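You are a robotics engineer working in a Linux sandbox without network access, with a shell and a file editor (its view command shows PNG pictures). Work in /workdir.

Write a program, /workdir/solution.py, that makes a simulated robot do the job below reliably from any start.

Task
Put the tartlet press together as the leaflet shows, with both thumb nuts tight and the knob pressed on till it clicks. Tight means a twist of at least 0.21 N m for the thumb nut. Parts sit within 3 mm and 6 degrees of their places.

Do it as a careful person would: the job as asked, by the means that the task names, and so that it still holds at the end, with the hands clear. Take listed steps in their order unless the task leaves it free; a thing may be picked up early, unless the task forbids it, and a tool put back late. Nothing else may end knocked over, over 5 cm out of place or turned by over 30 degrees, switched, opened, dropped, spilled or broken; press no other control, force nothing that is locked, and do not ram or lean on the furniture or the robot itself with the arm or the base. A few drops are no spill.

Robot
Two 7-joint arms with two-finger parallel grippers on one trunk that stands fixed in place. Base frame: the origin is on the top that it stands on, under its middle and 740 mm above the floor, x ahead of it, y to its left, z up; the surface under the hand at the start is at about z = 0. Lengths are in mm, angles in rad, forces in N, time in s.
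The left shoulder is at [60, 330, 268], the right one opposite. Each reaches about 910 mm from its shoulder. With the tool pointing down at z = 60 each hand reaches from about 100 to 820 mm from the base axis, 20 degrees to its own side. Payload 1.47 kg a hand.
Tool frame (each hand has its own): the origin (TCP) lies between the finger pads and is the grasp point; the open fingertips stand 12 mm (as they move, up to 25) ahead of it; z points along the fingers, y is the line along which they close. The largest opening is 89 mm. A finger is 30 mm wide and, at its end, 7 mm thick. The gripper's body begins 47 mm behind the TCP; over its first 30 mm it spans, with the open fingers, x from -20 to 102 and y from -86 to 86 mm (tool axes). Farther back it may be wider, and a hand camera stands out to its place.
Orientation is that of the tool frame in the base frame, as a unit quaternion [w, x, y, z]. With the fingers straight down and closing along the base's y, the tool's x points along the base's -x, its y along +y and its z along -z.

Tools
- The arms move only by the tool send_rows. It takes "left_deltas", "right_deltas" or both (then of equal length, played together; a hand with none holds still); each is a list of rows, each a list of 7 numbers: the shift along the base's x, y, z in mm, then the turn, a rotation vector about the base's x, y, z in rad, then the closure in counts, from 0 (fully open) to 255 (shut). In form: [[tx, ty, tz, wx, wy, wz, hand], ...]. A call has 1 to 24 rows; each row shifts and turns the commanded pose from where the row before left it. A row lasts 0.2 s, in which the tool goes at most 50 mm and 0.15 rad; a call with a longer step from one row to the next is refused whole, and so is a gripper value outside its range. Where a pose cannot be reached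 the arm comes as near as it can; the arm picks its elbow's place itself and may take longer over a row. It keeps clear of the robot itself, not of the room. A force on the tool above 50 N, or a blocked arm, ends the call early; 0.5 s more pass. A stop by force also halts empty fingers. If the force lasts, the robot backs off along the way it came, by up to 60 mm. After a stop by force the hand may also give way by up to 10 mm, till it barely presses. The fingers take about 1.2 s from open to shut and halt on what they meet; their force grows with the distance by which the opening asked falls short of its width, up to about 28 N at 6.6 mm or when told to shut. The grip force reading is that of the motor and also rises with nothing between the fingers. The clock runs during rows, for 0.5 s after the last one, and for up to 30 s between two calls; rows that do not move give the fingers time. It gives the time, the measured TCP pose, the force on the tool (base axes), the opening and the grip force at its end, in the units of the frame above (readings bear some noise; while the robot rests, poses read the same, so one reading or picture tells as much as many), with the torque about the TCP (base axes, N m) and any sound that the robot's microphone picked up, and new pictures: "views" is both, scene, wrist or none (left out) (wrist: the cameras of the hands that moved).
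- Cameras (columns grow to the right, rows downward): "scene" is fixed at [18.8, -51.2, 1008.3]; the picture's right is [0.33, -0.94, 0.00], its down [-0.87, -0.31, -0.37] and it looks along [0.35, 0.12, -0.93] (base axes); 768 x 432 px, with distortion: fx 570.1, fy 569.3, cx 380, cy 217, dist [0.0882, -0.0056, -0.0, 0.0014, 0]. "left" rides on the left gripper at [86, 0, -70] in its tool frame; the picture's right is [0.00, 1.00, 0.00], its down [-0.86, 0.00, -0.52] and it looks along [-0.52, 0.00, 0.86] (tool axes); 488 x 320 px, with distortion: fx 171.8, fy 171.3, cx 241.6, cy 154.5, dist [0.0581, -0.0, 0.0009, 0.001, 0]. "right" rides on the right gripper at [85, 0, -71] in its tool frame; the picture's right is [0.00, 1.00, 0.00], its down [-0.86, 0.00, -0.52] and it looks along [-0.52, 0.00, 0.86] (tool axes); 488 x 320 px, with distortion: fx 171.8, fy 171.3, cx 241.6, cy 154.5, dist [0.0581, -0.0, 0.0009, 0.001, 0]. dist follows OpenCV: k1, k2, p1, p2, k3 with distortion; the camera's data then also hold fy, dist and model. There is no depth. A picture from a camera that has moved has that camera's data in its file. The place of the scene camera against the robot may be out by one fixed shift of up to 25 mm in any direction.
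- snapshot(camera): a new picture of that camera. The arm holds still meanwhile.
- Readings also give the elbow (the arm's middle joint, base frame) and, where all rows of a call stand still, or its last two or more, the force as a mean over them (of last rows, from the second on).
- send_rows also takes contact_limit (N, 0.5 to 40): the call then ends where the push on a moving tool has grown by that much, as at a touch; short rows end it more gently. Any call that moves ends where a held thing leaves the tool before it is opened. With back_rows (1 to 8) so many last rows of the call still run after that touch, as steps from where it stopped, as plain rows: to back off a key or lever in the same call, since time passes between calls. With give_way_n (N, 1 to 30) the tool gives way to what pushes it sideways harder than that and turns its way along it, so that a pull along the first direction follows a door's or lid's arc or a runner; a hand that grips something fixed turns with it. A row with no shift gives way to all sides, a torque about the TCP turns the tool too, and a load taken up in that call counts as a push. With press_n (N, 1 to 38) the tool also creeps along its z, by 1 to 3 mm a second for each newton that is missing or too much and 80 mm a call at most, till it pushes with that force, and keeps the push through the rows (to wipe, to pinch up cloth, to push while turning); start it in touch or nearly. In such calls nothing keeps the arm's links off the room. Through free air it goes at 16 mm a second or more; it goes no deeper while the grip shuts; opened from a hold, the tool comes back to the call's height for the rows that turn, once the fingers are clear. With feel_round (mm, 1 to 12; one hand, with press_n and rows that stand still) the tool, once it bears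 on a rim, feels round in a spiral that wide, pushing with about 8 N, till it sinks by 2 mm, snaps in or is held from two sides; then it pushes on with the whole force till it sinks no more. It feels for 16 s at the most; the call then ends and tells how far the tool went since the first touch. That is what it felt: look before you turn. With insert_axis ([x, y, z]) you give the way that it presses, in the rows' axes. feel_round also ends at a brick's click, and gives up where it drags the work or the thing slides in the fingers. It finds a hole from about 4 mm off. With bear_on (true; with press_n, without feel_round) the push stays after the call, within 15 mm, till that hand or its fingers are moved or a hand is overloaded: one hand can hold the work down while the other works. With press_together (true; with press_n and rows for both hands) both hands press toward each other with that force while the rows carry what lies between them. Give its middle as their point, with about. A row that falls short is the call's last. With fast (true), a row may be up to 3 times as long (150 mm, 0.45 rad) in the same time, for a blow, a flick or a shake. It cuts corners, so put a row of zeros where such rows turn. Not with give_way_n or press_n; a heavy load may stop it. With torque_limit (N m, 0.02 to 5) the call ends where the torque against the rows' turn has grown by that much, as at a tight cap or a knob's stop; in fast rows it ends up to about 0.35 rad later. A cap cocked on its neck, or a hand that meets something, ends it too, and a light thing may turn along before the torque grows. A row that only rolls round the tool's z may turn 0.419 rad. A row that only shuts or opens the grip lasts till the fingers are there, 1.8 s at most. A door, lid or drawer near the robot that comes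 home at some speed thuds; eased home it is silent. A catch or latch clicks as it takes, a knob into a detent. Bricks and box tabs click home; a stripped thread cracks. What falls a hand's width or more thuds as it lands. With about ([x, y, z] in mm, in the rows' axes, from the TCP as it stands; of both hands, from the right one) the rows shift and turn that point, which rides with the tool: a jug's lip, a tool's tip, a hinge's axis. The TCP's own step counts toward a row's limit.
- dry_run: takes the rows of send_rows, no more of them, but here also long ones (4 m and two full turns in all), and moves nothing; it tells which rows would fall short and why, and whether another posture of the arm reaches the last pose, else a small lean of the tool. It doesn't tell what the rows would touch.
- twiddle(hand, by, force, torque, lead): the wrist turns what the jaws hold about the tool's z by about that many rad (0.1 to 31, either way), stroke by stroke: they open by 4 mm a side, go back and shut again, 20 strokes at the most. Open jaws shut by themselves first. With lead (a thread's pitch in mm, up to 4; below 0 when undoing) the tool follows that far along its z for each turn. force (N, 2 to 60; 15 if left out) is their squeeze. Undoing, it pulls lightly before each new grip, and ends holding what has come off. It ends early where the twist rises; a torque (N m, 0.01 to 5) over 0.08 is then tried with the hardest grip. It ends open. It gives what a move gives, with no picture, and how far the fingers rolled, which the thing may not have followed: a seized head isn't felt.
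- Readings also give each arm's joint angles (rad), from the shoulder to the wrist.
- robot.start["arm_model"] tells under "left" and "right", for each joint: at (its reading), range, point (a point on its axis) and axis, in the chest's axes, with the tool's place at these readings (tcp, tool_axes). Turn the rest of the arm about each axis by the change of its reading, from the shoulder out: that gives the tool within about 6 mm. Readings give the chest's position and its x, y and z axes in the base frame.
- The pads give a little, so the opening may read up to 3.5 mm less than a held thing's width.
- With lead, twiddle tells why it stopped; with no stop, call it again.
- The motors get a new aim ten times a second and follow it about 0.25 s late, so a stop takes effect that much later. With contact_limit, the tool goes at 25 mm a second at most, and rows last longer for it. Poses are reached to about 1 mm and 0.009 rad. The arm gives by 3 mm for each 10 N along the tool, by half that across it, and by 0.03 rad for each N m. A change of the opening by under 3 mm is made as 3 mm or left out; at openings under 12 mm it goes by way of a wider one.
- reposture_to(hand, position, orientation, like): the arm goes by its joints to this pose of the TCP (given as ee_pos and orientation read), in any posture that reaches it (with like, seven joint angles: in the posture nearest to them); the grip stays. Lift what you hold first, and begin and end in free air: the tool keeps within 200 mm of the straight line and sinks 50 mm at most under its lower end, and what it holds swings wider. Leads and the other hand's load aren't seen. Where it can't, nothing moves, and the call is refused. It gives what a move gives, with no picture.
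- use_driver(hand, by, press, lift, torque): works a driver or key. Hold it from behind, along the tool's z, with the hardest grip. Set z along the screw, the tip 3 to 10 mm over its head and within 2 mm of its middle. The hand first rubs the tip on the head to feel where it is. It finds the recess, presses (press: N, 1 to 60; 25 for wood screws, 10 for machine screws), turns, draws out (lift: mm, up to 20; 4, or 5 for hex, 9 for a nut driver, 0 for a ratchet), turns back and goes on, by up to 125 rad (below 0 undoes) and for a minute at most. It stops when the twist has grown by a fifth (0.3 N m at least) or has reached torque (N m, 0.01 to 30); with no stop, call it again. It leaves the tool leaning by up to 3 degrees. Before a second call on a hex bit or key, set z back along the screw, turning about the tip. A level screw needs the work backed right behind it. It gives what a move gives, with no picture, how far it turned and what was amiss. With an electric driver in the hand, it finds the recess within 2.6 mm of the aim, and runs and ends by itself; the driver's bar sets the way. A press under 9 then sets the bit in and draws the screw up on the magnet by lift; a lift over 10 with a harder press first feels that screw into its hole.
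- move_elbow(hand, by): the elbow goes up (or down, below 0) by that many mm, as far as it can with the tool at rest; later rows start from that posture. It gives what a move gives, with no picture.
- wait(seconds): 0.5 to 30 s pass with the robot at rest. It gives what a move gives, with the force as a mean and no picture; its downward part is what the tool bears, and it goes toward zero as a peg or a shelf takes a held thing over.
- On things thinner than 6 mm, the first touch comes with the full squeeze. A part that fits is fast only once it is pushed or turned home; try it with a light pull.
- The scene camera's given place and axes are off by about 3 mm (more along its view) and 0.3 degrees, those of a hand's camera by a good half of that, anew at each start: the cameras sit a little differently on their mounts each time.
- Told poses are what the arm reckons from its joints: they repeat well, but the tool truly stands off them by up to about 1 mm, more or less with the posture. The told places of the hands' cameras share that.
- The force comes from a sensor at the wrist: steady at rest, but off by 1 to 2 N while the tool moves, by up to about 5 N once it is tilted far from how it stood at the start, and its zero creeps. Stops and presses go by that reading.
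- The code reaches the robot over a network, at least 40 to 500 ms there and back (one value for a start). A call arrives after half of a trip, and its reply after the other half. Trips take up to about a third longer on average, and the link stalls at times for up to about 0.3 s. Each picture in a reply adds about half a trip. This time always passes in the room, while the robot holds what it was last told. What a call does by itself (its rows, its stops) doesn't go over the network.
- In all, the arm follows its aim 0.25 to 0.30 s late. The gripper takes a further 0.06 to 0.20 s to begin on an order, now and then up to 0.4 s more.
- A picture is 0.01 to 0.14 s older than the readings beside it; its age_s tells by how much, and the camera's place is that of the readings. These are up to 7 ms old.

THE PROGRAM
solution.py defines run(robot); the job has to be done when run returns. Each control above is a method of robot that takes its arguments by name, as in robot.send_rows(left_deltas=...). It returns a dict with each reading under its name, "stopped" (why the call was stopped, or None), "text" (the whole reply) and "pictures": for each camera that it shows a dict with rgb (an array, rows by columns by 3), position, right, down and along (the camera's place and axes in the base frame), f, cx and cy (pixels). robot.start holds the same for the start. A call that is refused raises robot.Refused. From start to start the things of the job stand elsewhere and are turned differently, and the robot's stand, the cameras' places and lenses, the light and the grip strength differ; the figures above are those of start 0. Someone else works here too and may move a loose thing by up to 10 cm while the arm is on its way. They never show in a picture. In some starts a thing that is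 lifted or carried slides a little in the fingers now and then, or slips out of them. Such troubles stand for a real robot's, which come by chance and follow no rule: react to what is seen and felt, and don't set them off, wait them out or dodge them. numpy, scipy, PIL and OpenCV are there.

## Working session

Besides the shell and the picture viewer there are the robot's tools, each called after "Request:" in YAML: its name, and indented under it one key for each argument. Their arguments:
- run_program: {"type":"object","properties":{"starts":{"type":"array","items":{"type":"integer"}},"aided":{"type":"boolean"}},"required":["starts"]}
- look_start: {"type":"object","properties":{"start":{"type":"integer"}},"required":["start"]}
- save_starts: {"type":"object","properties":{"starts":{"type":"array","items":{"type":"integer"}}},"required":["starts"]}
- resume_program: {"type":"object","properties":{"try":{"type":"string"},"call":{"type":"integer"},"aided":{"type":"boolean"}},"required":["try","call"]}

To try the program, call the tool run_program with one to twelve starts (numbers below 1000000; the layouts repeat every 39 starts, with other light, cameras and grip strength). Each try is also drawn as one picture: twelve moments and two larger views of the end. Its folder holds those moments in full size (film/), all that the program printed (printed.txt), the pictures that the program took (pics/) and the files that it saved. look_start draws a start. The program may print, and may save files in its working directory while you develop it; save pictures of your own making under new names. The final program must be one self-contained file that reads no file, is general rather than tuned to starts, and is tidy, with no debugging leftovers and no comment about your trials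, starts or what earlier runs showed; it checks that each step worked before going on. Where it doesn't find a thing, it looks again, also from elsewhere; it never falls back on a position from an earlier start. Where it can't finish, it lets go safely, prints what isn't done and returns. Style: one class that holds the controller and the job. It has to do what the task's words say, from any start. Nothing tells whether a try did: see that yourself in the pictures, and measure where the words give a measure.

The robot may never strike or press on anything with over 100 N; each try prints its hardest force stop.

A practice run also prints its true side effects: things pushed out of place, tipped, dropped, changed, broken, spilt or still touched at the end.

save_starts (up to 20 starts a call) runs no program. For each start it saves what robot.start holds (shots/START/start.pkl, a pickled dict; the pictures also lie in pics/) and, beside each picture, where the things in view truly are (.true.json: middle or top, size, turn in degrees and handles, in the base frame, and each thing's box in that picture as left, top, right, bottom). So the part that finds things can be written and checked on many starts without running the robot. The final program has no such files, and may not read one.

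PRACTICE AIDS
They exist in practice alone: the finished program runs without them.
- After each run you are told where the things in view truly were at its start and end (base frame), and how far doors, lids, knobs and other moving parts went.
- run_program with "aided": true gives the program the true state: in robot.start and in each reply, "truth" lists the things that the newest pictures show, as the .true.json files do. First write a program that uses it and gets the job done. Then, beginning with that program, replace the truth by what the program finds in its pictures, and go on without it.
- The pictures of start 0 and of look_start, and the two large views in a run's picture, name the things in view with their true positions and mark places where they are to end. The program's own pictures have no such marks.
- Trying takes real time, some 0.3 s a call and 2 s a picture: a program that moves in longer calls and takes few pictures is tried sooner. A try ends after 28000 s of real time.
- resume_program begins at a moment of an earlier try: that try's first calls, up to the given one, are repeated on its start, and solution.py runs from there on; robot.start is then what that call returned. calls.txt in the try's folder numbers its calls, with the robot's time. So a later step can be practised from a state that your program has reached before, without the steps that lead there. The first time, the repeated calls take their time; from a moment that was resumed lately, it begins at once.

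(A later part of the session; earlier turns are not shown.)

View /workdir/tmp/sheet0.png

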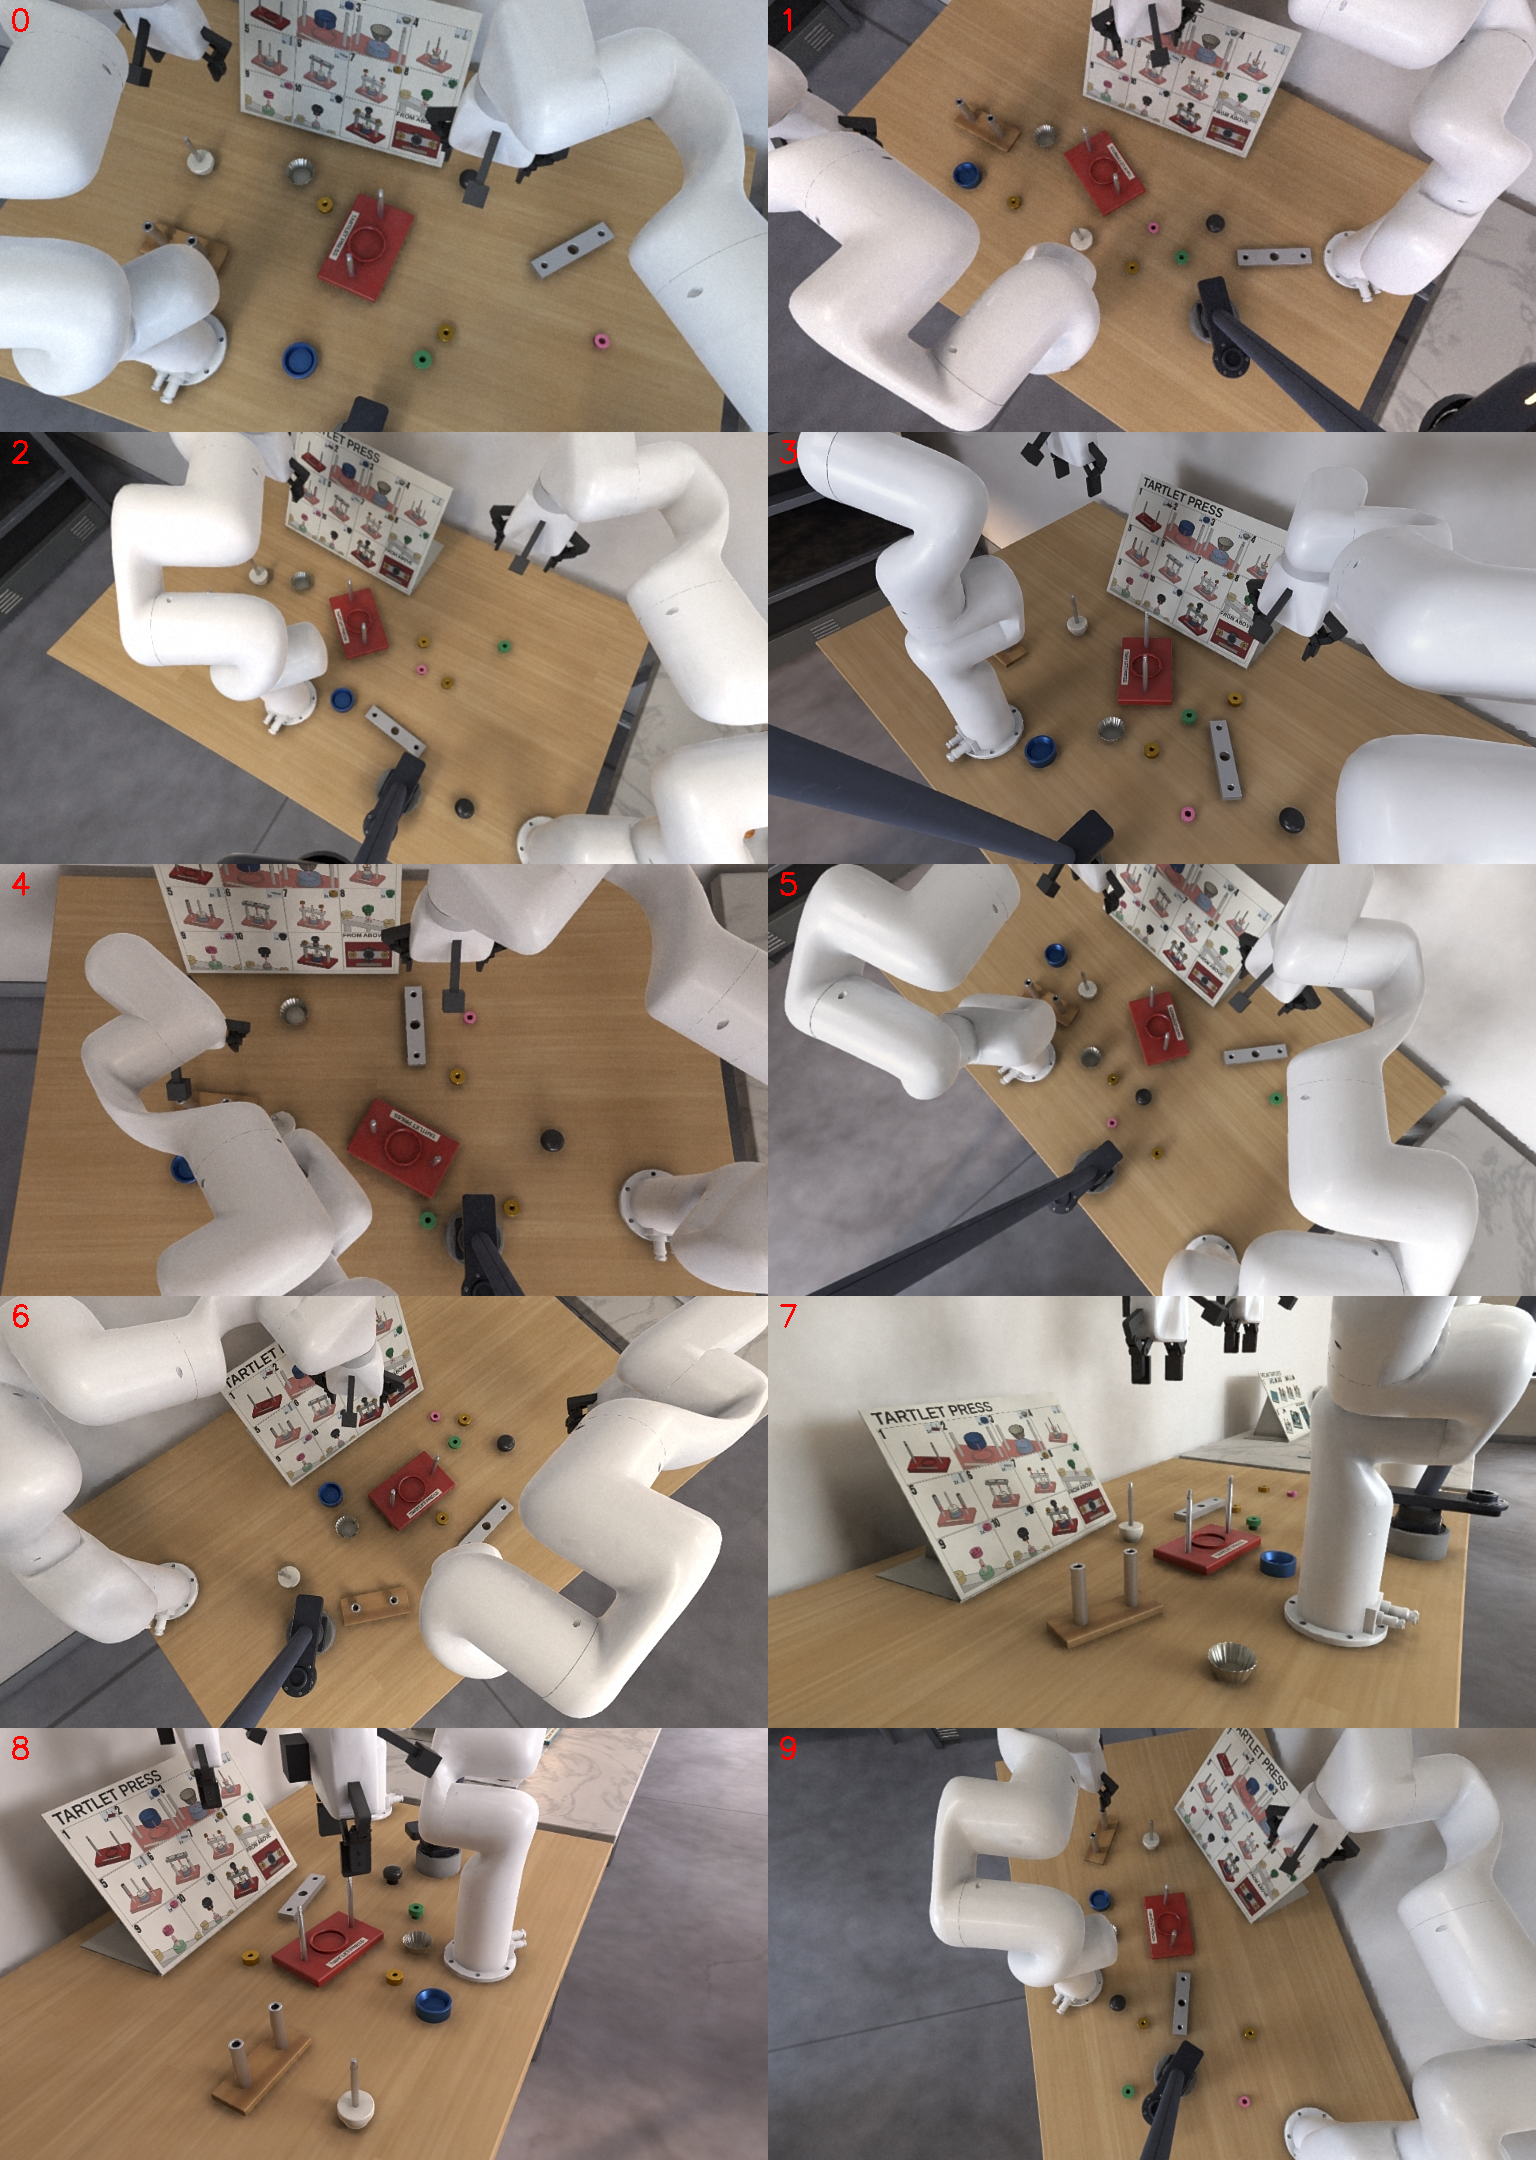

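View /workdir/tmp/leaf0.png

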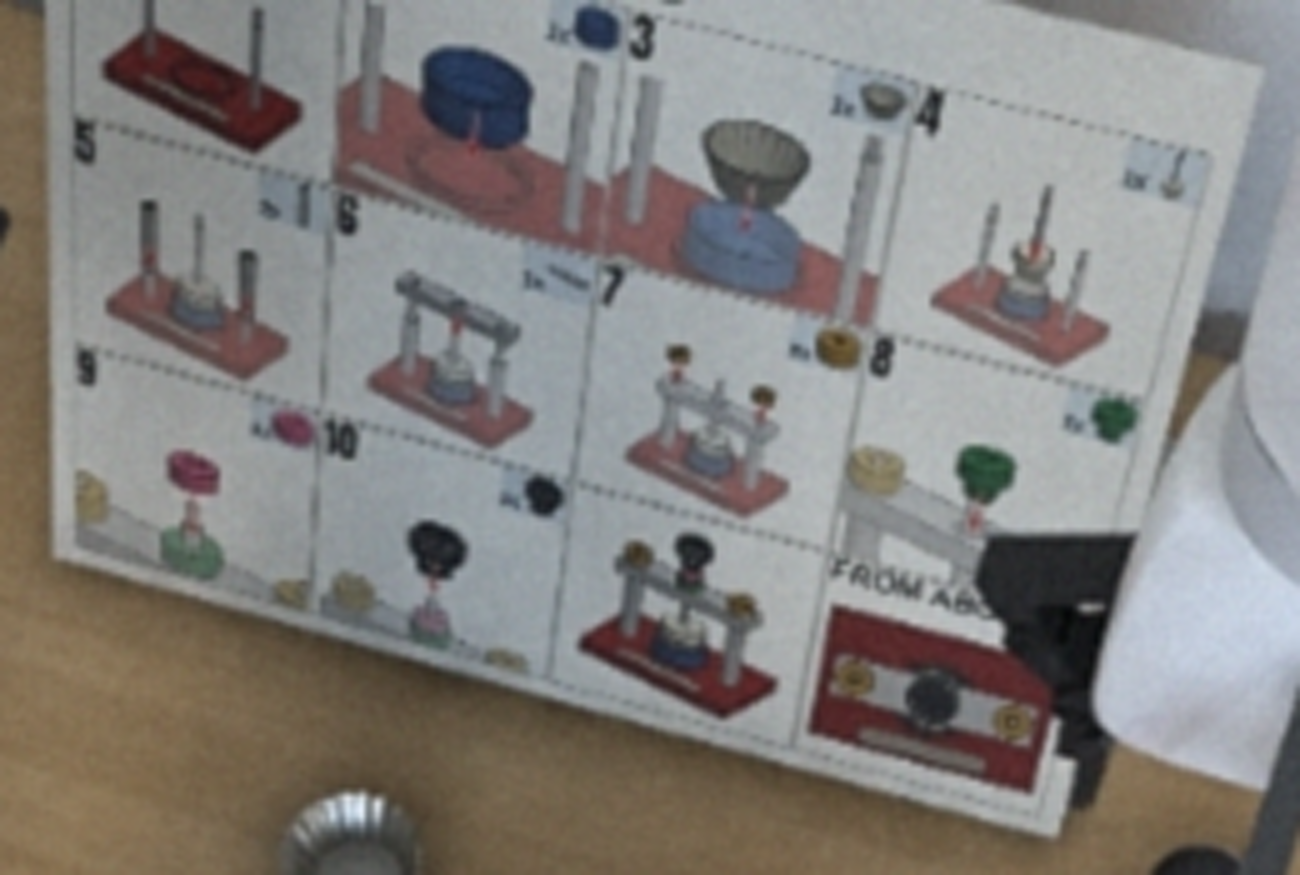

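View /workdir/tmp/sheet10.png

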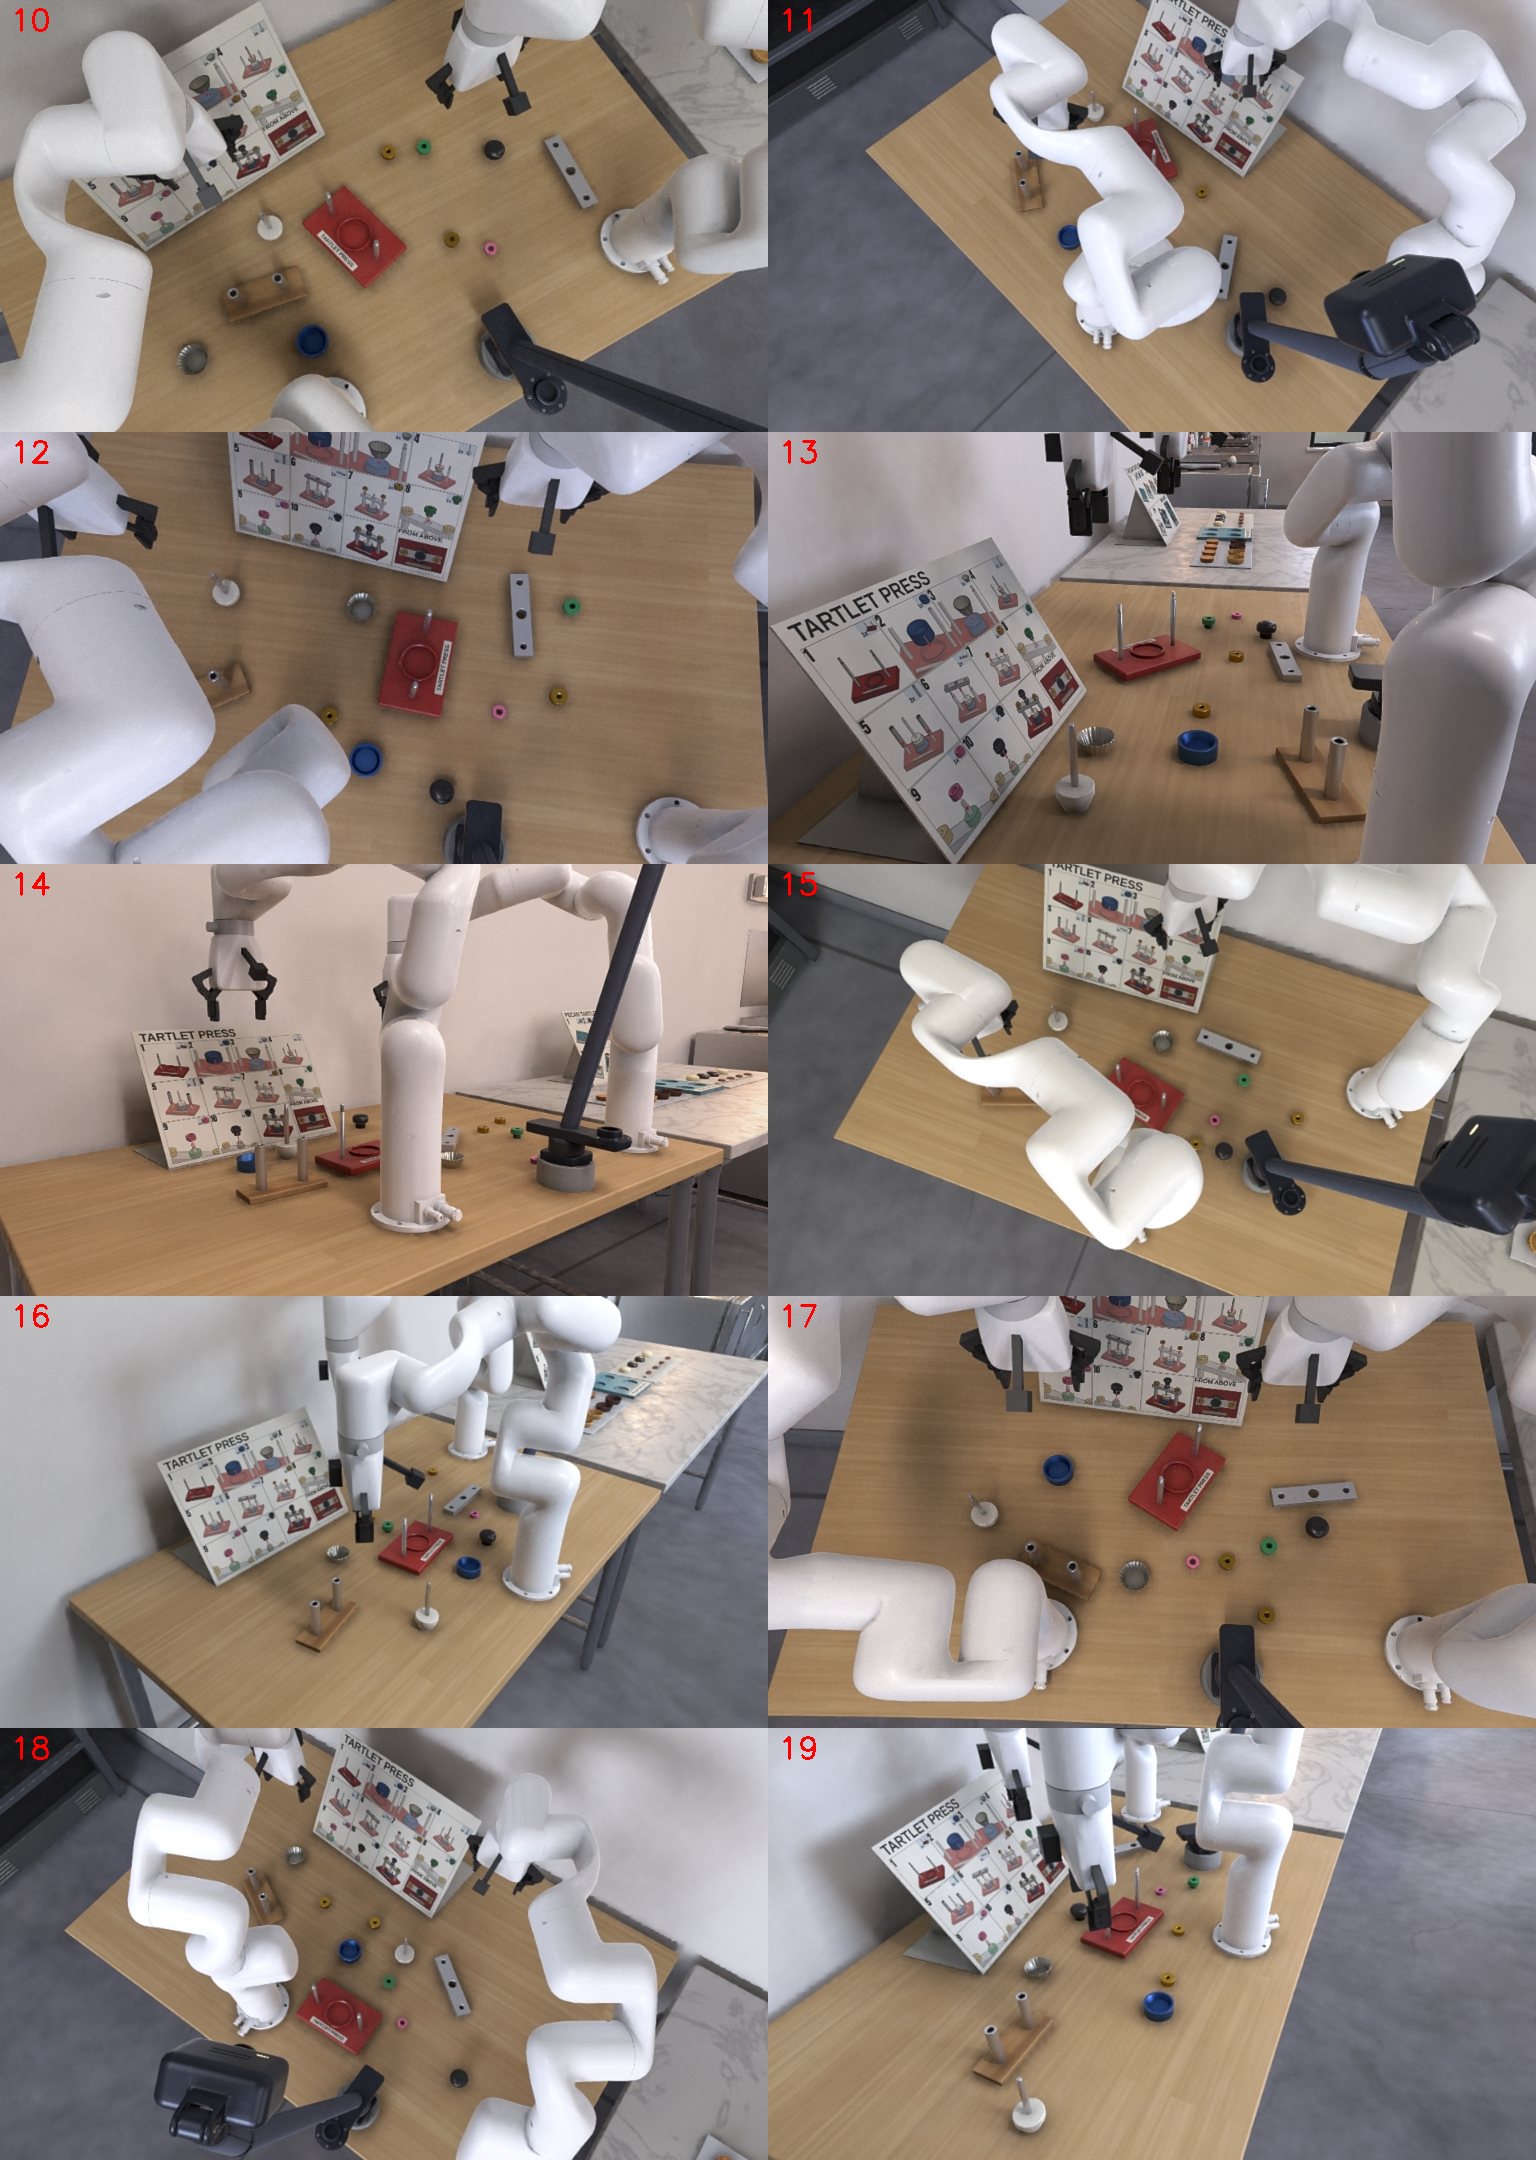

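```bash
cd /workdir; cat > tmp/stat.py <<'E'
import pickle,json,numpy as np,collections
import cv2
allt={}
for i in range(39):
    s=pickle.load(open(f'shots/{i}/start.pkl','rb'))
    T={}
    for c in ['scene','left','right']:
        for t in json.load(open(f'shots/{i}/pics/000_{c}.true.json'))['things']:
            T[(t['name'],tuple(t['centre']))]=t
    allt[i]=list(T.values())
    b=[t for t in allt[i] if t['name']=='tartlet press base'][0]
    l=[t for t in allt[i] if t['name']=='leaflet'][0]
    print(i,len(T),'base',b['centre'][:2],b['yaw'],'leaf',l['centre'][:2],l['yaw'],'L',np.round(s['left_ee_pos']),'R',np.round(s['right_ee_pos']),'cam',np.round(s['pictures']['scene']['position']),s['pictures']['scene']['f'],s['pictures']['left']['f'],s['arm_model']['left']['point'][0],s['chest position'][2])
pickle.dump(allt,open('tmp/allt.pkl','wb'))
d=collections.defaultdict(list)
for i in allt:
    for t in allt[i]: d[t['name']].append(t)
for n,v in d.items():
    c=np.array([t['centre'] for t in v]);z=np.array([t['size'] for t in v])
    print(n,len(v),c.min(0),c.max(0),z.min(0),z.max(0),set(t['tilt'] for t in v))
E
python3 tmp/stat.py
```

```text
0 14 base [328.0, 105.0] 175.0 leaf [620.0, 237.0] -88.0 L [433. 420. 284.] R [389. -44. 341.] cam [  19.  -51. 1008.] 570.1 171.8 [60.0, 330.0, 0.0] 268.0
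1 14 base [376.0, 161.0] 20.0 leaf [542.0, -54.0] -126.0 L [349. 537. 356.] R [462.  41. 341.] cam [ -22.  160. 1033.] 473.1 171.8 [60.0, 330.0, 0.0] 268.1
2 11 base [318.0, 289.0] -134.0 leaf [567.0, 416.0] -93.0 L [386. 504. 328.] R [463.   2. 355.] cam [ -78.    4. 1022.] 421.3 171.8 [60.0, 330.0, 0.0] 268.0
3 13 base [382.0, 210.0] -137.0 leaf [620.0, 272.0] -84.0 L [452. 466. 336.] R [462. -36. 246.] cam [ -73. -253.  823.] 461.5 171.8 [60.0, 330.0, 0.0] 268.1
4 14 base [160.0, 122.0] 61.0 leaf [606.0, 338.0] -90.0 L [298. 432. 246.] R [384.  76. 351.] cam [  61.  174. 1087.] 570.1 171.8 [60.0, 330.0, 0.0] 268.1
5 14 base [358.0, 169.0] 64.0 leaf [590.0, 332.0] -86.0 L [376. 383. 316.] R [462.  11. 332.] cam [ 84. -97. 998.] 398.1 171.8 [60.0, 330.0, 0.0] 267.9
6 13 base [346.0, -191.0] -45.0 leaf [545.0, 17.0] -45.0 L [460. -59. 224.] R [ 410. -498.  280.] cam [  29. -161.  970.] 416.5 171.8 [60.0, 330.0, 0.0] 268.0
7 13 base [301.0, 213.0] -99.0 leaf [633.0, 367.0] -86.0 L [367. 282. 314.] R [383. -82. 353.] cam [-20. 945. 352.] 477.7 171.8 [60.0, 330.0, 0.0] 268.0
8 13 base [307.0, 221.0] -147.0 leaf [515.0, -19.0] -135.0 L [335. 470. 347.] R [458.  63. 265.] cam [ 474. 1010.  651.] 570.1 171.8 [60.0, 330.0, 0.0] 267.9
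9 14 base [319.0, 216.0] -140.0 leaf [631.0, 170.0] -118.0 L [402. 499. 267.] R [462.  38. 346.] cam [ -35.   74. 1028.] 397.6 171.8 [60.0, 330.0, 0.0] 267.9
10 14 base [327.0, 138.0] -165.0 leaf [620.0, 307.0] -83.0 L [462. 314. 289.] R [ 377. -110.  303.] cam [  26.  257. 1085.] 570.1 171.8 [60.0, 330.0, 0.0] 268.1
11 12 base [471.0, 232.0] 21.0 leaf [614.0, 73.0] -131.0 L [330. 420. 356.] R [521.  19. 258.] cam [-228.  239. 1304.] 559.7 171.8 [60.0, 330.0, 0.0] 268.0
12 14 base [302.0, 121.0] -5.0 leaf [592.0, 279.0] -98.0 L [347. 539. 356.] R [462.   6. 321.] cam [  61.  167. 1030.] 570.1 171.8 [60.0, 330.0, 0.0] 268.0
13 13 base [409.0, -213.0] 46.0 leaf [601.0, 139.0] -94.0 L [462. -29. 306.] R [ 388. -344.  322.] cam [224. 800. 464.] 570.1 171.8 [60.0, 330.0, 0.0] 267.8
14 14 base [328.0, 213.0] -85.0 leaf [638.0, 341.0] -86.0 L [489. 408. 306.] R [463.  -4. 285.] cam [-580.  896.  368.] 570.1 171.8 [60.0, 330.0, 0.0] 268.0
15 13 base [283.0, 184.0] -147.0 leaf [635.0, 58.0] -132.0 L [419. 444. 349.] R [463.   6. 352.] cam [ -82.  336. 1347.] 570.1 171.8 [60.0, 330.0, 0.0] 268.2
16 14 base [301.0, 186.0] -128.0 leaf [681.0, 69.0] -138.0 L [447. 459. 284.] R [462.  24. 309.] cam [ 473. 1299.  864.] 570.1 171.8 [60.0, 330.0, 0.0] 267.8
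17 14 base [367.0, 96.0] -32.0 leaf [613.0, 167.0] -96.0 L [355. 297. 356.] R [388. -52. 295.] cam [-90. 136. 972.] 536.7 171.8 [60.0, 330.0, 0.0] 267.9
18 14 base [144.0, 160.0] -88.0 leaf [604.0, 328.0] -94.0 L [432. 496. 332.] R [527.   8. 293.] cam [-131. -146. 1346.] 570.1 171.8 [60.0, 330.0, 0.0] 268.0
19 14 base [296.0, 207.0] -140.0 leaf [554.0, 23.0] -129.0 L [426. 479. 298.] R [460.  48. 261.] cam [ 539. 1019.  706.] 484.0 171.8 [60.0, 330.0, 0.0] 268.1
20 14 base [338.0, 256.0] 77.0 leaf [544.0, 320.0] -89.0 L [380. 429. 338.] R [461.  32. 342.] cam [-25. -48. 992.] 350.6 171.8 [60.0, 330.0, 0.0] 268.1
21 11 base [237.0, 281.0] 175.0 leaf [504.0, 438.0] -87.0 L [394. 532. 292.] R [460.  47. 260.] cam [ -48. -198.  878.] 428.3 171.8 [60.0, 330.0, 0.0] 268.1
22 14 base [355.0, 201.0] -133.0 leaf [677.0, 116.0] -130.0 L [384. 378. 325.] R [511.   5. 306.] cam [ 450. 1194. 1034.] 570.1 171.8 [60.0, 330.0, 0.0] 268.1
23 14 base [363.0, 313.0] -178.0 leaf [603.0, 231.0] -88.0 L [329. 450. 355.] R [390.  38. 298.] cam [  1. -14. 999.] 452.0 171.8 [60.0, 330.0, 0.0] 267.9
24 14 base [295.0, 369.0] 175.0 leaf [571.0, 449.0] -94.0 L [380. 498. 295.] R [460.  50. 254.] cam [-138.  -22. 1280.] 570.1 171.8 [60.0, 330.0, 0.0] 268.0
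25 14 base [375.0, 180.0] 14.0 leaf [597.0, 396.0] -91.0 L [426. 480. 304.] R [564. -52. 275.] cam [  36.   95. 1020.] 570.1 171.8 [60.0, 330.0, 0.0] 267.9
26 14 base [353.0, 82.0] 144.0 leaf [613.0, -8.0] -132.0 L [349. 178. 349.] R [ 435. -159.  288.] cam [-60.  44. 972.] 407.7 171.8 [60.0, 330.0, 0.0] 268.0
27 14 base [235.0, 50.0] -39.0 leaf [552.0, -38.0] -144.0 L [392. 246. 314.] R [ 373. -118.  326.] cam [-246.  264. 1324.] 570.1 171.8 [60.0, 330.0, 0.0] 267.9
28 14 base [371.0, 179.0] -1.0 leaf [601.0, 305.0] -90.0 L [342. 311. 355.] R [545. -21. 269.] cam [127. 878. 700.] 570.1 171.8 [60.0, 330.0, 0.0] 267.8
29 14 base [221.0, 322.0] 12.0 leaf [648.0, 307.0] -88.0 L [375. 519. 320.] R [461.  48. 255.] cam [157.  55. 982.] 370.9 171.8 [60.0, 330.0, 0.0] 268.0Traceback (most recent call last):
  File "/workdir/tmp/stat.py", line 12, in <module>
    l=[t for t in allt[i] if t['name']=='leaflet'][0]
      ~~~~~~~~~~~~~~~~~~~~~~~~~~~~~~~~~~~~~~~~~~~~^^^
IndexError: list index out of range
```

```bash
cd /workdir; sed -i "s/l=\[t for t in allt\[i\] if t\['name'\]=='leaflet'\]\[0\]/l=([t for t in allt[i] if t['name']=='leaflet']+[dict(centre=[0,0],yaw=0)])[0]/" tmp/stat.py; python3 tmp/stat.py | tail -22
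cat > tmp/map.py <<'E'
import pickle,cv2,numpy as np
allt=pickle.load(open('tmp/allt.pkl','rb'))
col={'tartlet press base':(0,0,200),'press die':(200,50,0),'fluted tartlet tin':(150,150,150),'press punch':(0,200,200),'spacer sleeve':(80,80,80),'press bridge':(180,120,120),'guide bush':(0,160,0),'stop ring':(200,0,255),'thumb nut':(0,140,220),'palm knob':(0,0,0),'leaflet':(200,200,0),'peg rack':(30,80,140)}
ims=[]
k=0.22
for i in range(40):
    im=np.full((200,320,3),255,np.uint8)
    P=lambda x,y:(int(160-y*k),int(175-x*k))
    if i<39:
        for y in (330,-330): cv2.circle(im,P(60,y),int(63*k),(100,100,100),1)
        cv2.circle(im,P(0,0),int(50*k),(100,100,100),1)
        for t in allt[i]:
            c=t['centre'];s=t['size'];a=np.radians(t['yaw'])
            if s[0]<70: cv2.circle(im,P(c[0],c[1]),int(s[0]/2*k+.5),col[t['name']],-1)
            else:
                u=np.array([np.cos(a),np.sin(a)]);v=np.array([-u[1],u[0]])
                pts=[P(*(np.array(c[:2])+u*s[0]/2*p+v*s[1]/2*q)) for p,q in((1,1),(1,-1),(-1,-1),(-1,1))]
                cv2.polylines(im,[np.array(pts)],True,col[t['name']],2)
        cv2.putText(im,str(i),(5,20),0,.6,(0,0,255),2)
    cv2.rectangle(im,(0,0),(319,199),(0,0,0),1)
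    ims.append(im)
cv2.imwrite('tmp/map.png',np.vstack([np.hstack(ims[k:k+5]) for k in range(0,40,5)]))
E
python3 tmp/map.py
```

```text
29 14 base [221.0, 322.0] 12.0 leaf [648.0, 307.0] -88.0 L [375. 519. 320.] R [461.  48. 255.] cam [157.  55. 982.] 370.9 171.8 [60.0, 330.0, 0.0] 268.0
30 13 base [260.0, 270.0] -90.0 leaf [0, 0] 0 L [ 68. 730. 260.] R [462.  25. 255.] cam [  39.  291. 1054.] 515.9 171.8 [60.0, 330.0, 0.0] 267.9
31 13 base [501.0, 215.0] -148.0 leaf [582.0, -41.0] -138.0 L [416. 488. 305.] R [463.  12. 268.] cam [ -46.  157. 1042.] 370.4 171.8 [60.0, 330.0, 0.0] 268.2
32 13 base [358.0, 326.0] 83.0 leaf [0, 0] 0 L [ 68. 731. 276.] R [390.  44. 354.] cam [-145.  184. 1434.] 570.1 171.8 [60.0, 330.0, 0.0] 268.3
33 13 base [403.0, 258.0] -150.0 leaf [624.0, 300.0] -89.0 L [425. 480. 269.] R [387.  59. 325.] cam [ 89.   1. 975.] 440.8 171.8 [60.0, 330.0, 0.0] 268.2
34 14 base [392.0, 235.0] -25.0 leaf [628.0, 220.0] -88.0 L [399. 234. 289.] R [ 452. -103.  274.] cam [ 33. 273. 980.] 523.0 171.8 [60.0, 330.0, 0.0] 268.0
35 13 base [320.0, 173.0] -133.0 leaf [602.0, 11.0] -141.0 L [357. 295. 328.] R [462. -23. 284.] cam [ -84.  248. 1074.] 504.4 171.8 [60.0, 330.0, 0.0] 268.0
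36 13 base [319.0, -291.0] 30.0 leaf [179.0, -608.0] 134.0 L [390. -30. 322.] R [ 373. -504.  356.] cam [ 644. -355.  998.] 452.8 171.8 [60.0, 330.0, 0.0] 268.1
37 14 base [382.0, 222.0] -4.0 leaf [636.0, 343.0] -88.0 L [338. 316. 356.] R [388.  51. 344.] cam [ 79. 817. 780.] 570.1 171.8 [60.0, 330.0, 0.0] 268.0
38 13 base [343.0, 151.0] 17.0 leaf [624.0, 228.0] -95.0 L [389. 383. 336.] R [491. -26. 275.] cam [  52.  -70. 1073.] 462.7 171.8 [60.0, 330.0, 0.0] 268.0
tartlet press base 39 [ 144. -291.   67.] [501. 369.  67.] [180. 115. 133.] [180. 115. 133.] {0}
press die 37 [  17. -249.   12.] [568. 552.  12.] [58. 58. 24.] [58. 58. 24.] {0}
fluted tartlet tin 38 [ -53. -496.   11.] [599. 600.  11.] [54. 54. 22.] [54. 54. 22.] {0}
press punch 39 [ -16. -206.   58.] [590. 604.  58.] [ 48.  48. 117.] [ 48.  48. 117.] {0}
spacer sleeve 72 [  58. -477.   52.] [605. 606.  52.] [20. 19. 80.] [20. 19. 80.] {0}
press bridge 39 [  32. -370.    8.] [493. 150.   8.] [158.  34.  16.] [158.  34.  16.] {0}
guide bush 38 [ -90. -420.   12.] [477. 228.  12.] [30. 30. 24.] [30. 30. 24.] {0}
stop ring 36 [-142. -497.    5.] [549. 216.   5.] [24. 24. 10.] [24. 24. 10.] {0}
thumb nut 78 [ -60. -400.    7.] [546. 397.   7.] [29. 28. 14.] [29. 28. 14.] {0}
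palm knob 37 [   1. -407.   18.] [568. 210.  18.] [42. 42. 35.] [42. 42. 35.] {0}
leaflet 37 [ 179. -608.  133.] [681. 449. 133.] [420. 193. 265.] [420. 193. 265.] {0}
peg rack 35 [  97. -458.   17.] [576. 567.  17.] [150.  60.  34.] [150.  60.  34.] {0}
```

View /workdir/tmp/map.png

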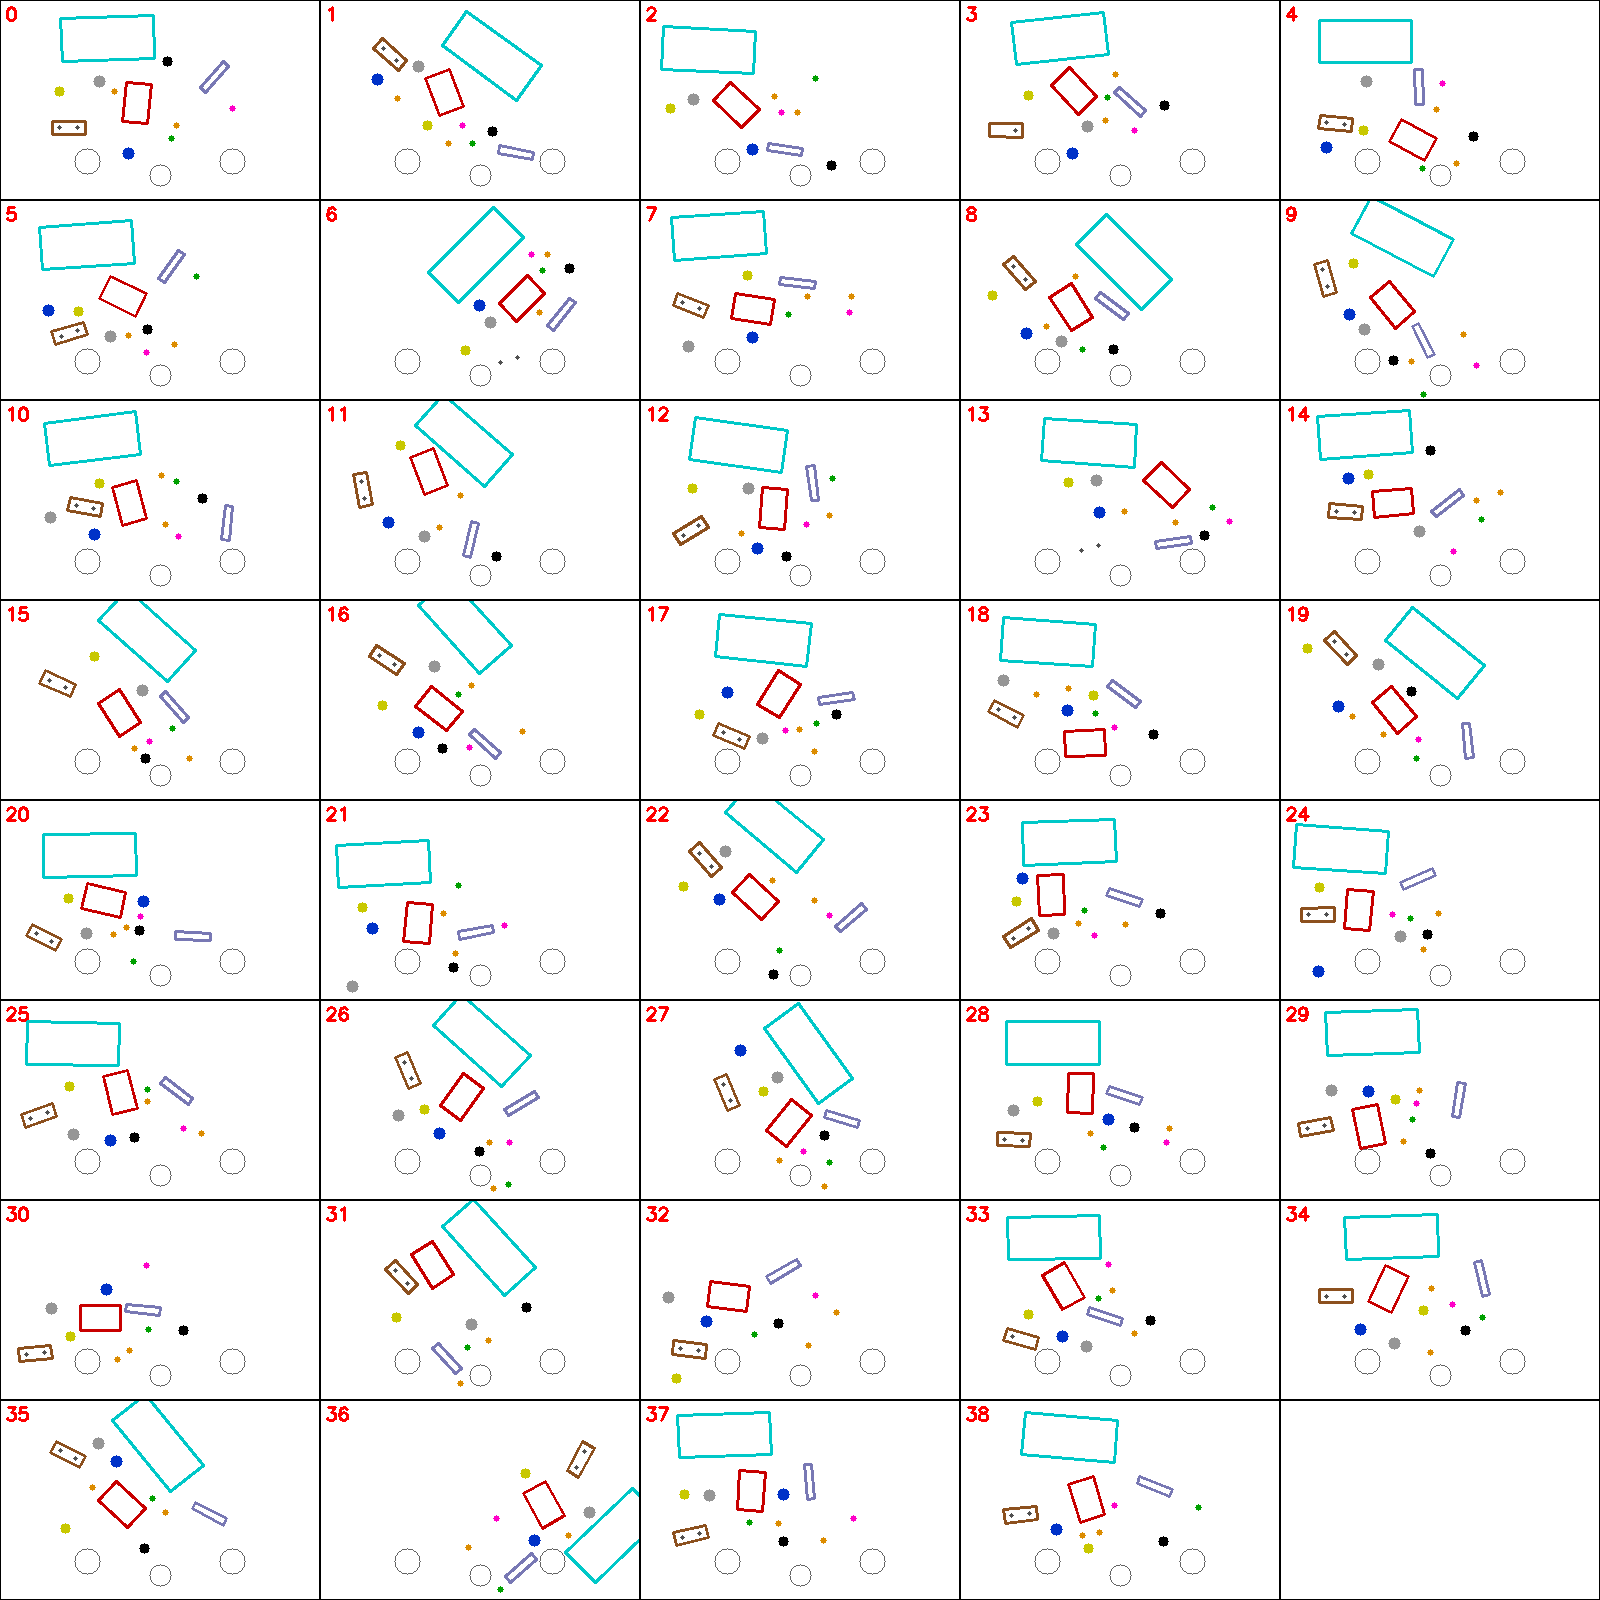

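```bash
cd /workdir; cat > solution.py <<'E'
import numpy as np, pickle, os, time
from scipy.spatial.transform import Rotation as Rot
def Rq(q): return Rot.from_quat([q[1],q[2],q[3],q[0]])
def down(yaw,tilt=0):
    return Rot.from_euler('z',yaw)*Rot.from_euler('y',np.pi)*Rot.from_euler('y',tilt)
class X:
    def __init__(s,robot):
        s.r=robot; s.st=robot.start; s.log=[]
        s.p={h:np.array(s.st[h+'_ee_pos']) for h in('left','right')}
        s.R={h:Rq(s.st[h+'_orientation']) for h in('left','right')}
    def move(s,h,p,R,g=0,**k):
        p=np.array(p,float);d=p-s.p[h];w=(R*s.R[h].inv()).as_rotvec()
        n=int(max(1,np.ceil(np.linalg.norm(d)/45),np.ceil(np.linalg.norm(w)/.14)))
        row=[*(d/n),*(w/n),g]
        while n>0:
            m=min(n,24);n-=m
            s.st=s.r.send_rows(**{h+'_deltas':[list(map(float,row))]*m},**k)
        s.p[h]=p;s.R[h]=R
        print(h,p,s.st[h+'_ee_pos'],s.st['stopped'],s.st[h+'_joint angles'],s.st['clock'])
    def snap(s,h,name):
        r=s.r.snapshot(camera=h); s.log.append((name,r)); return r
def run(robot):
    print(os.getcwd(),os.listdir('.'),os.cpu_count())
    print([a for a in dir(robot) if not a.startswith('_')])
    print(robot.start.keys()); print(robot.start.get('truth'))
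    x=X(robot)
    x.move('right',[350,-250,300],down(0))
    x.move('left',[400,300,280],down(0))
    print(x.st['text']);print(x.st.keys())
    x.move('left',[500,330,210],down(0,-0.45)); r=x.snap('left','leaf1'); print(r['text'],r.keys())
    x.move('left',[500,150,210],down(0,-0.45)); x.snap('left','leaf2')
    x.move('left',[400,250,250],down(0))
    x.move('left',[328,105,200],down(0)); x.snap('left','base1')
    x.move('left',[328,105,160],down(-np.pi/2)); x.snap('left','base2')
    x.move('left',[328,105,70],down(-np.pi/2)); x.snap('left','base3')
    x.move('left',[328,105,200],down(-np.pi/2))
    x.move('left',[424,275,200],down(0))
    x.move('left',[424,275,50],down(0)); x.snap('left','tin')
    x.move('left',[424,275,200],down(0))
    x.move('left',[379,459,200],down(0)); 
    x.move('left',[379,459,140],down(0)); x.snap('left','punch')
    x.move('left',[379,459,70],down(0)); x.snap('left','punch2')
    x.move('left',[379,459,200],down(0)); 
    x.move('left',[215,455,200],down(0.5)); x.snap('left','sleeve0')
    x.move('left',[215,455,130],down(0.5)); x.snap('left','sleeve')
    x.move('left',[400,420,280],down(0)); 
    for n,p in (('bridge',[445,-248]),('knob',[515,-36]),('ring',[302,-329]),('nut',[226,-77]),('bush',[168,-53])):
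        x.move('right',[*p,200],down(0))
        x.move('right',[*p,55],down(0)); x.snap('right',n)
        x.move('right',[*p,20],down(0)); x.snap('right',n+'2')
        x.move('right',[*p,200],down(0))
    print(robot.dry_run(right_deltas=[[0,0,-100,0,0,0,0],[-300,0,0,0,0,0,0],[0,0,0,0,0,3,0]]))
    pickle.dump(x.log,open('log.pkl','wb'))
E
```

```text
(no output)
```

Request:
run_program:
  starts: [0]
  aided: true

```text
start 0: the program ran to its end; ended at 65 s after 60 calls; force stops 1, the hardest at 50 N; side effects: none; picture: runs/003_start0/film.png
truly, at the start (base frame, mm): tartlet press base middle [328.0, 105.0, 67.0], turned 175.0 degrees; press die middle [99.0, 141.0, 12.0], turned -82.0 degrees; fluted tartlet tin middle [424.0, 275.0, 11.0], turned 21.0 degrees; press punch middle [379.0, 459.0, 58.0], turned -48.0 degrees; spacer sleeve middle [214.0, 455.0, 52.0], turned -90.0 degrees; spacer sleeve middle [215.0, 375.0, 52.0], turned -90.0 degrees; press bridge middle [445.0, -248.0, 8.0], turned -41.0 degrees; guide bush middle [168.0, -53.0, 12.0], turned 151.0 degrees; stop ring middle [302.0, -329.0, 5.0], turned -154.0 degrees; thumb nut middle [380.0, 208.0, 7.0], turned -94.0 degrees; thumb nut middle [226.0, -77.0, 7.0], turned -147.0 degrees; palm knob middle [515.0, -36.0, 18.0], turned -129.0 degrees; leaflet middle [620.0, 237.0, 133.0], turned -88.0 degrees; peg rack middle [215.0, 415.0, 17.0], turned -90.0 degrees
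truly, at the end (base frame, mm): tartlet press base middle [328.0, 105.0, 67.0], turned 175.0 degrees; press die middle [99.0, 141.0, 12.0], turned -82.0 degrees; fluted tartlet tin middle [424.0, 275.0, 11.0], turned 21.0 degrees; press punch middle [379.0, 459.0, 58.0], turned -48.0 degrees; spacer sleeve middle [214.0, 455.0, 52.0], turned -90.0 degrees; spacer sleeve middle [215.0, 375.0, 52.0], turned -90.0 degrees; press bridge middle [445.0, -248.0, 8.0], turned -41.0 degrees; guide bush middle [168.0, -53.0, 12.0], turned 151.0 degrees; stop ring middle [302.0, -329.0, 5.0], turned -154.0 degrees; thumb nut middle [380.0, 208.0, 7.0], turned -94.0 degrees; thumb nut middle [226.0, -77.0, 7.0], turned -147.0 degrees; palm knob middle [515.0, -36.0, 18.0], turned -129.0 degrees; leaflet middle [620.0, 237.0, 133.0], turned -88.0 degrees; peg rack middle [215.0, 415.0, 17.0], turned -90.0 degrees
53.3, 21.0] None [0.899, -0.07, 0.312, 2.861, 0.058, 0.353, -1.99] 63.5
right [168. -53. 200.] [168.2, -53.0, 201.1] None [0.953, -0.599, 0.225, 2.644, 0.141, 1.086, -2.07] 65.0
{'stopped': None, 'text': "right hand would fall short: row 2, 3 (row 2: the arm would meet the robot's body; short by 180.0 mm and 0.0 rad; another posture of the arm reaches the last pose)", 'right hand would fall short': "row 2, 3 (row 2: the arm would meet the robot's body; short by 180.0 mm and 0.0 rad; another posture of the arm reaches the last pose)", 'truth': [{'name': 'tartlet press base', 'centre': [328.0, 105.0, 67.0], 'size': [180.0, 115.0, 133.0], 'yaw': 175.0, 'tilt': 0, 'foot_top_z': [0.0, 133.0]}, {'name': 'press die', 'centre': [99.0, 141.0, 12.0], 'size': [58.0, 58.0, 24.0], 'yaw': -82.0, 'tilt': 0, 'foot_top_z': [0.0, 24.0]}, {'name': 'fluted tartlet tin', 'centre': [424.0, 275.0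, 11.0], 'size': [54.0, 54.0, 22.0], 'yaw': 21.0, 'tilt': 0, 'foot_top_z': [0.0, 22.0]}, {'name': 'press punch', 'centre': [379.0, 459.0, 58.0], 'size': [48.0, 48.0, 117.0], 'yaw': -48.0, 'tilt': 0, 'foot_top_z': [0.0, 117.0]}, {'name': 'spacer sleeve', 'centre': [214.0, 455.0, 52.0], 'size': [20.0, 19.0, 80.0], 'yaw': -90.0, 'tilt': 0, 'foot_top_z': [12.0, 92.0]}, {'name': 'spacer sleeve', 'centre': [215.0, 375.0, 52.0], 'size': [20.0, 19.0, 80.0], 'yaw': -90.0, 'tilt': 0, 'foot_top_z': [12.0, 92.0]}, {'name': 'press bridge', 'centre': [445.0, -248.0, 8.0], 'size': [158.0, 34.0, 16.0], 'yaw': -41.0, 'tilt': 0, 'foot_top_z': [0.0, 16.0]}, {'name': 'guide bush', 'centre': [168.0, -53.0, 12.0], 'size': [30.0, 30.0, 24.0], 'yaw': 151.0, 'tilt': 0, 'foot_top_z': [0.0, 24.0]}, {'name': 'stop ring', 'centre': [302.0, -329.0, 5.0], 'size': [24.0, 24.0, 10.0], 'yaw': -154.0, 'tilt': 0, 'foot_top_z': [0.0, 11.0]}, {'name': 'thumb nut', 'centre': [380.0, 208.0, 7.0], 'size': [29.0, 28.0, 14.0], 'yaw': -94.0, 'tilt': 0, 'foot_top_z': [0.0, 14.0]}, {'name': 'thumb nut', 'centre': [226.0, -77.0, 7.0], 'size': [29.0, 28.0, 14.0], 'yaw': -147.0, 'tilt': 0, 'foot_top_z': [0.0, 14.0]}, {'name': 'palm knob', 'centre': [515.0, -36.0, 18.0], 'size': [42.0, 42.0, 35.0], 'yaw': -129.0, 'tilt': 0, 'foot_top_z': [0.0, 35.0]}, {'name': 'leaflet', 'centre': [620.0, 237.0, 133.0], 'size': [420.0, 193.0, 265.0], 'yaw': -88.0, 'tilt': 0, 'foot_top_z': [0.0, 265.0]}, {'name': 'peg rack', 'centre': [215.0, 415.0, 17.0], 'size': [150.0, 60.0, 34.0], 'yaw': -90.0, 'tilt': 0, 'foot_top_z': [0.0, 34.0]}], 'pictures': {}}
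```

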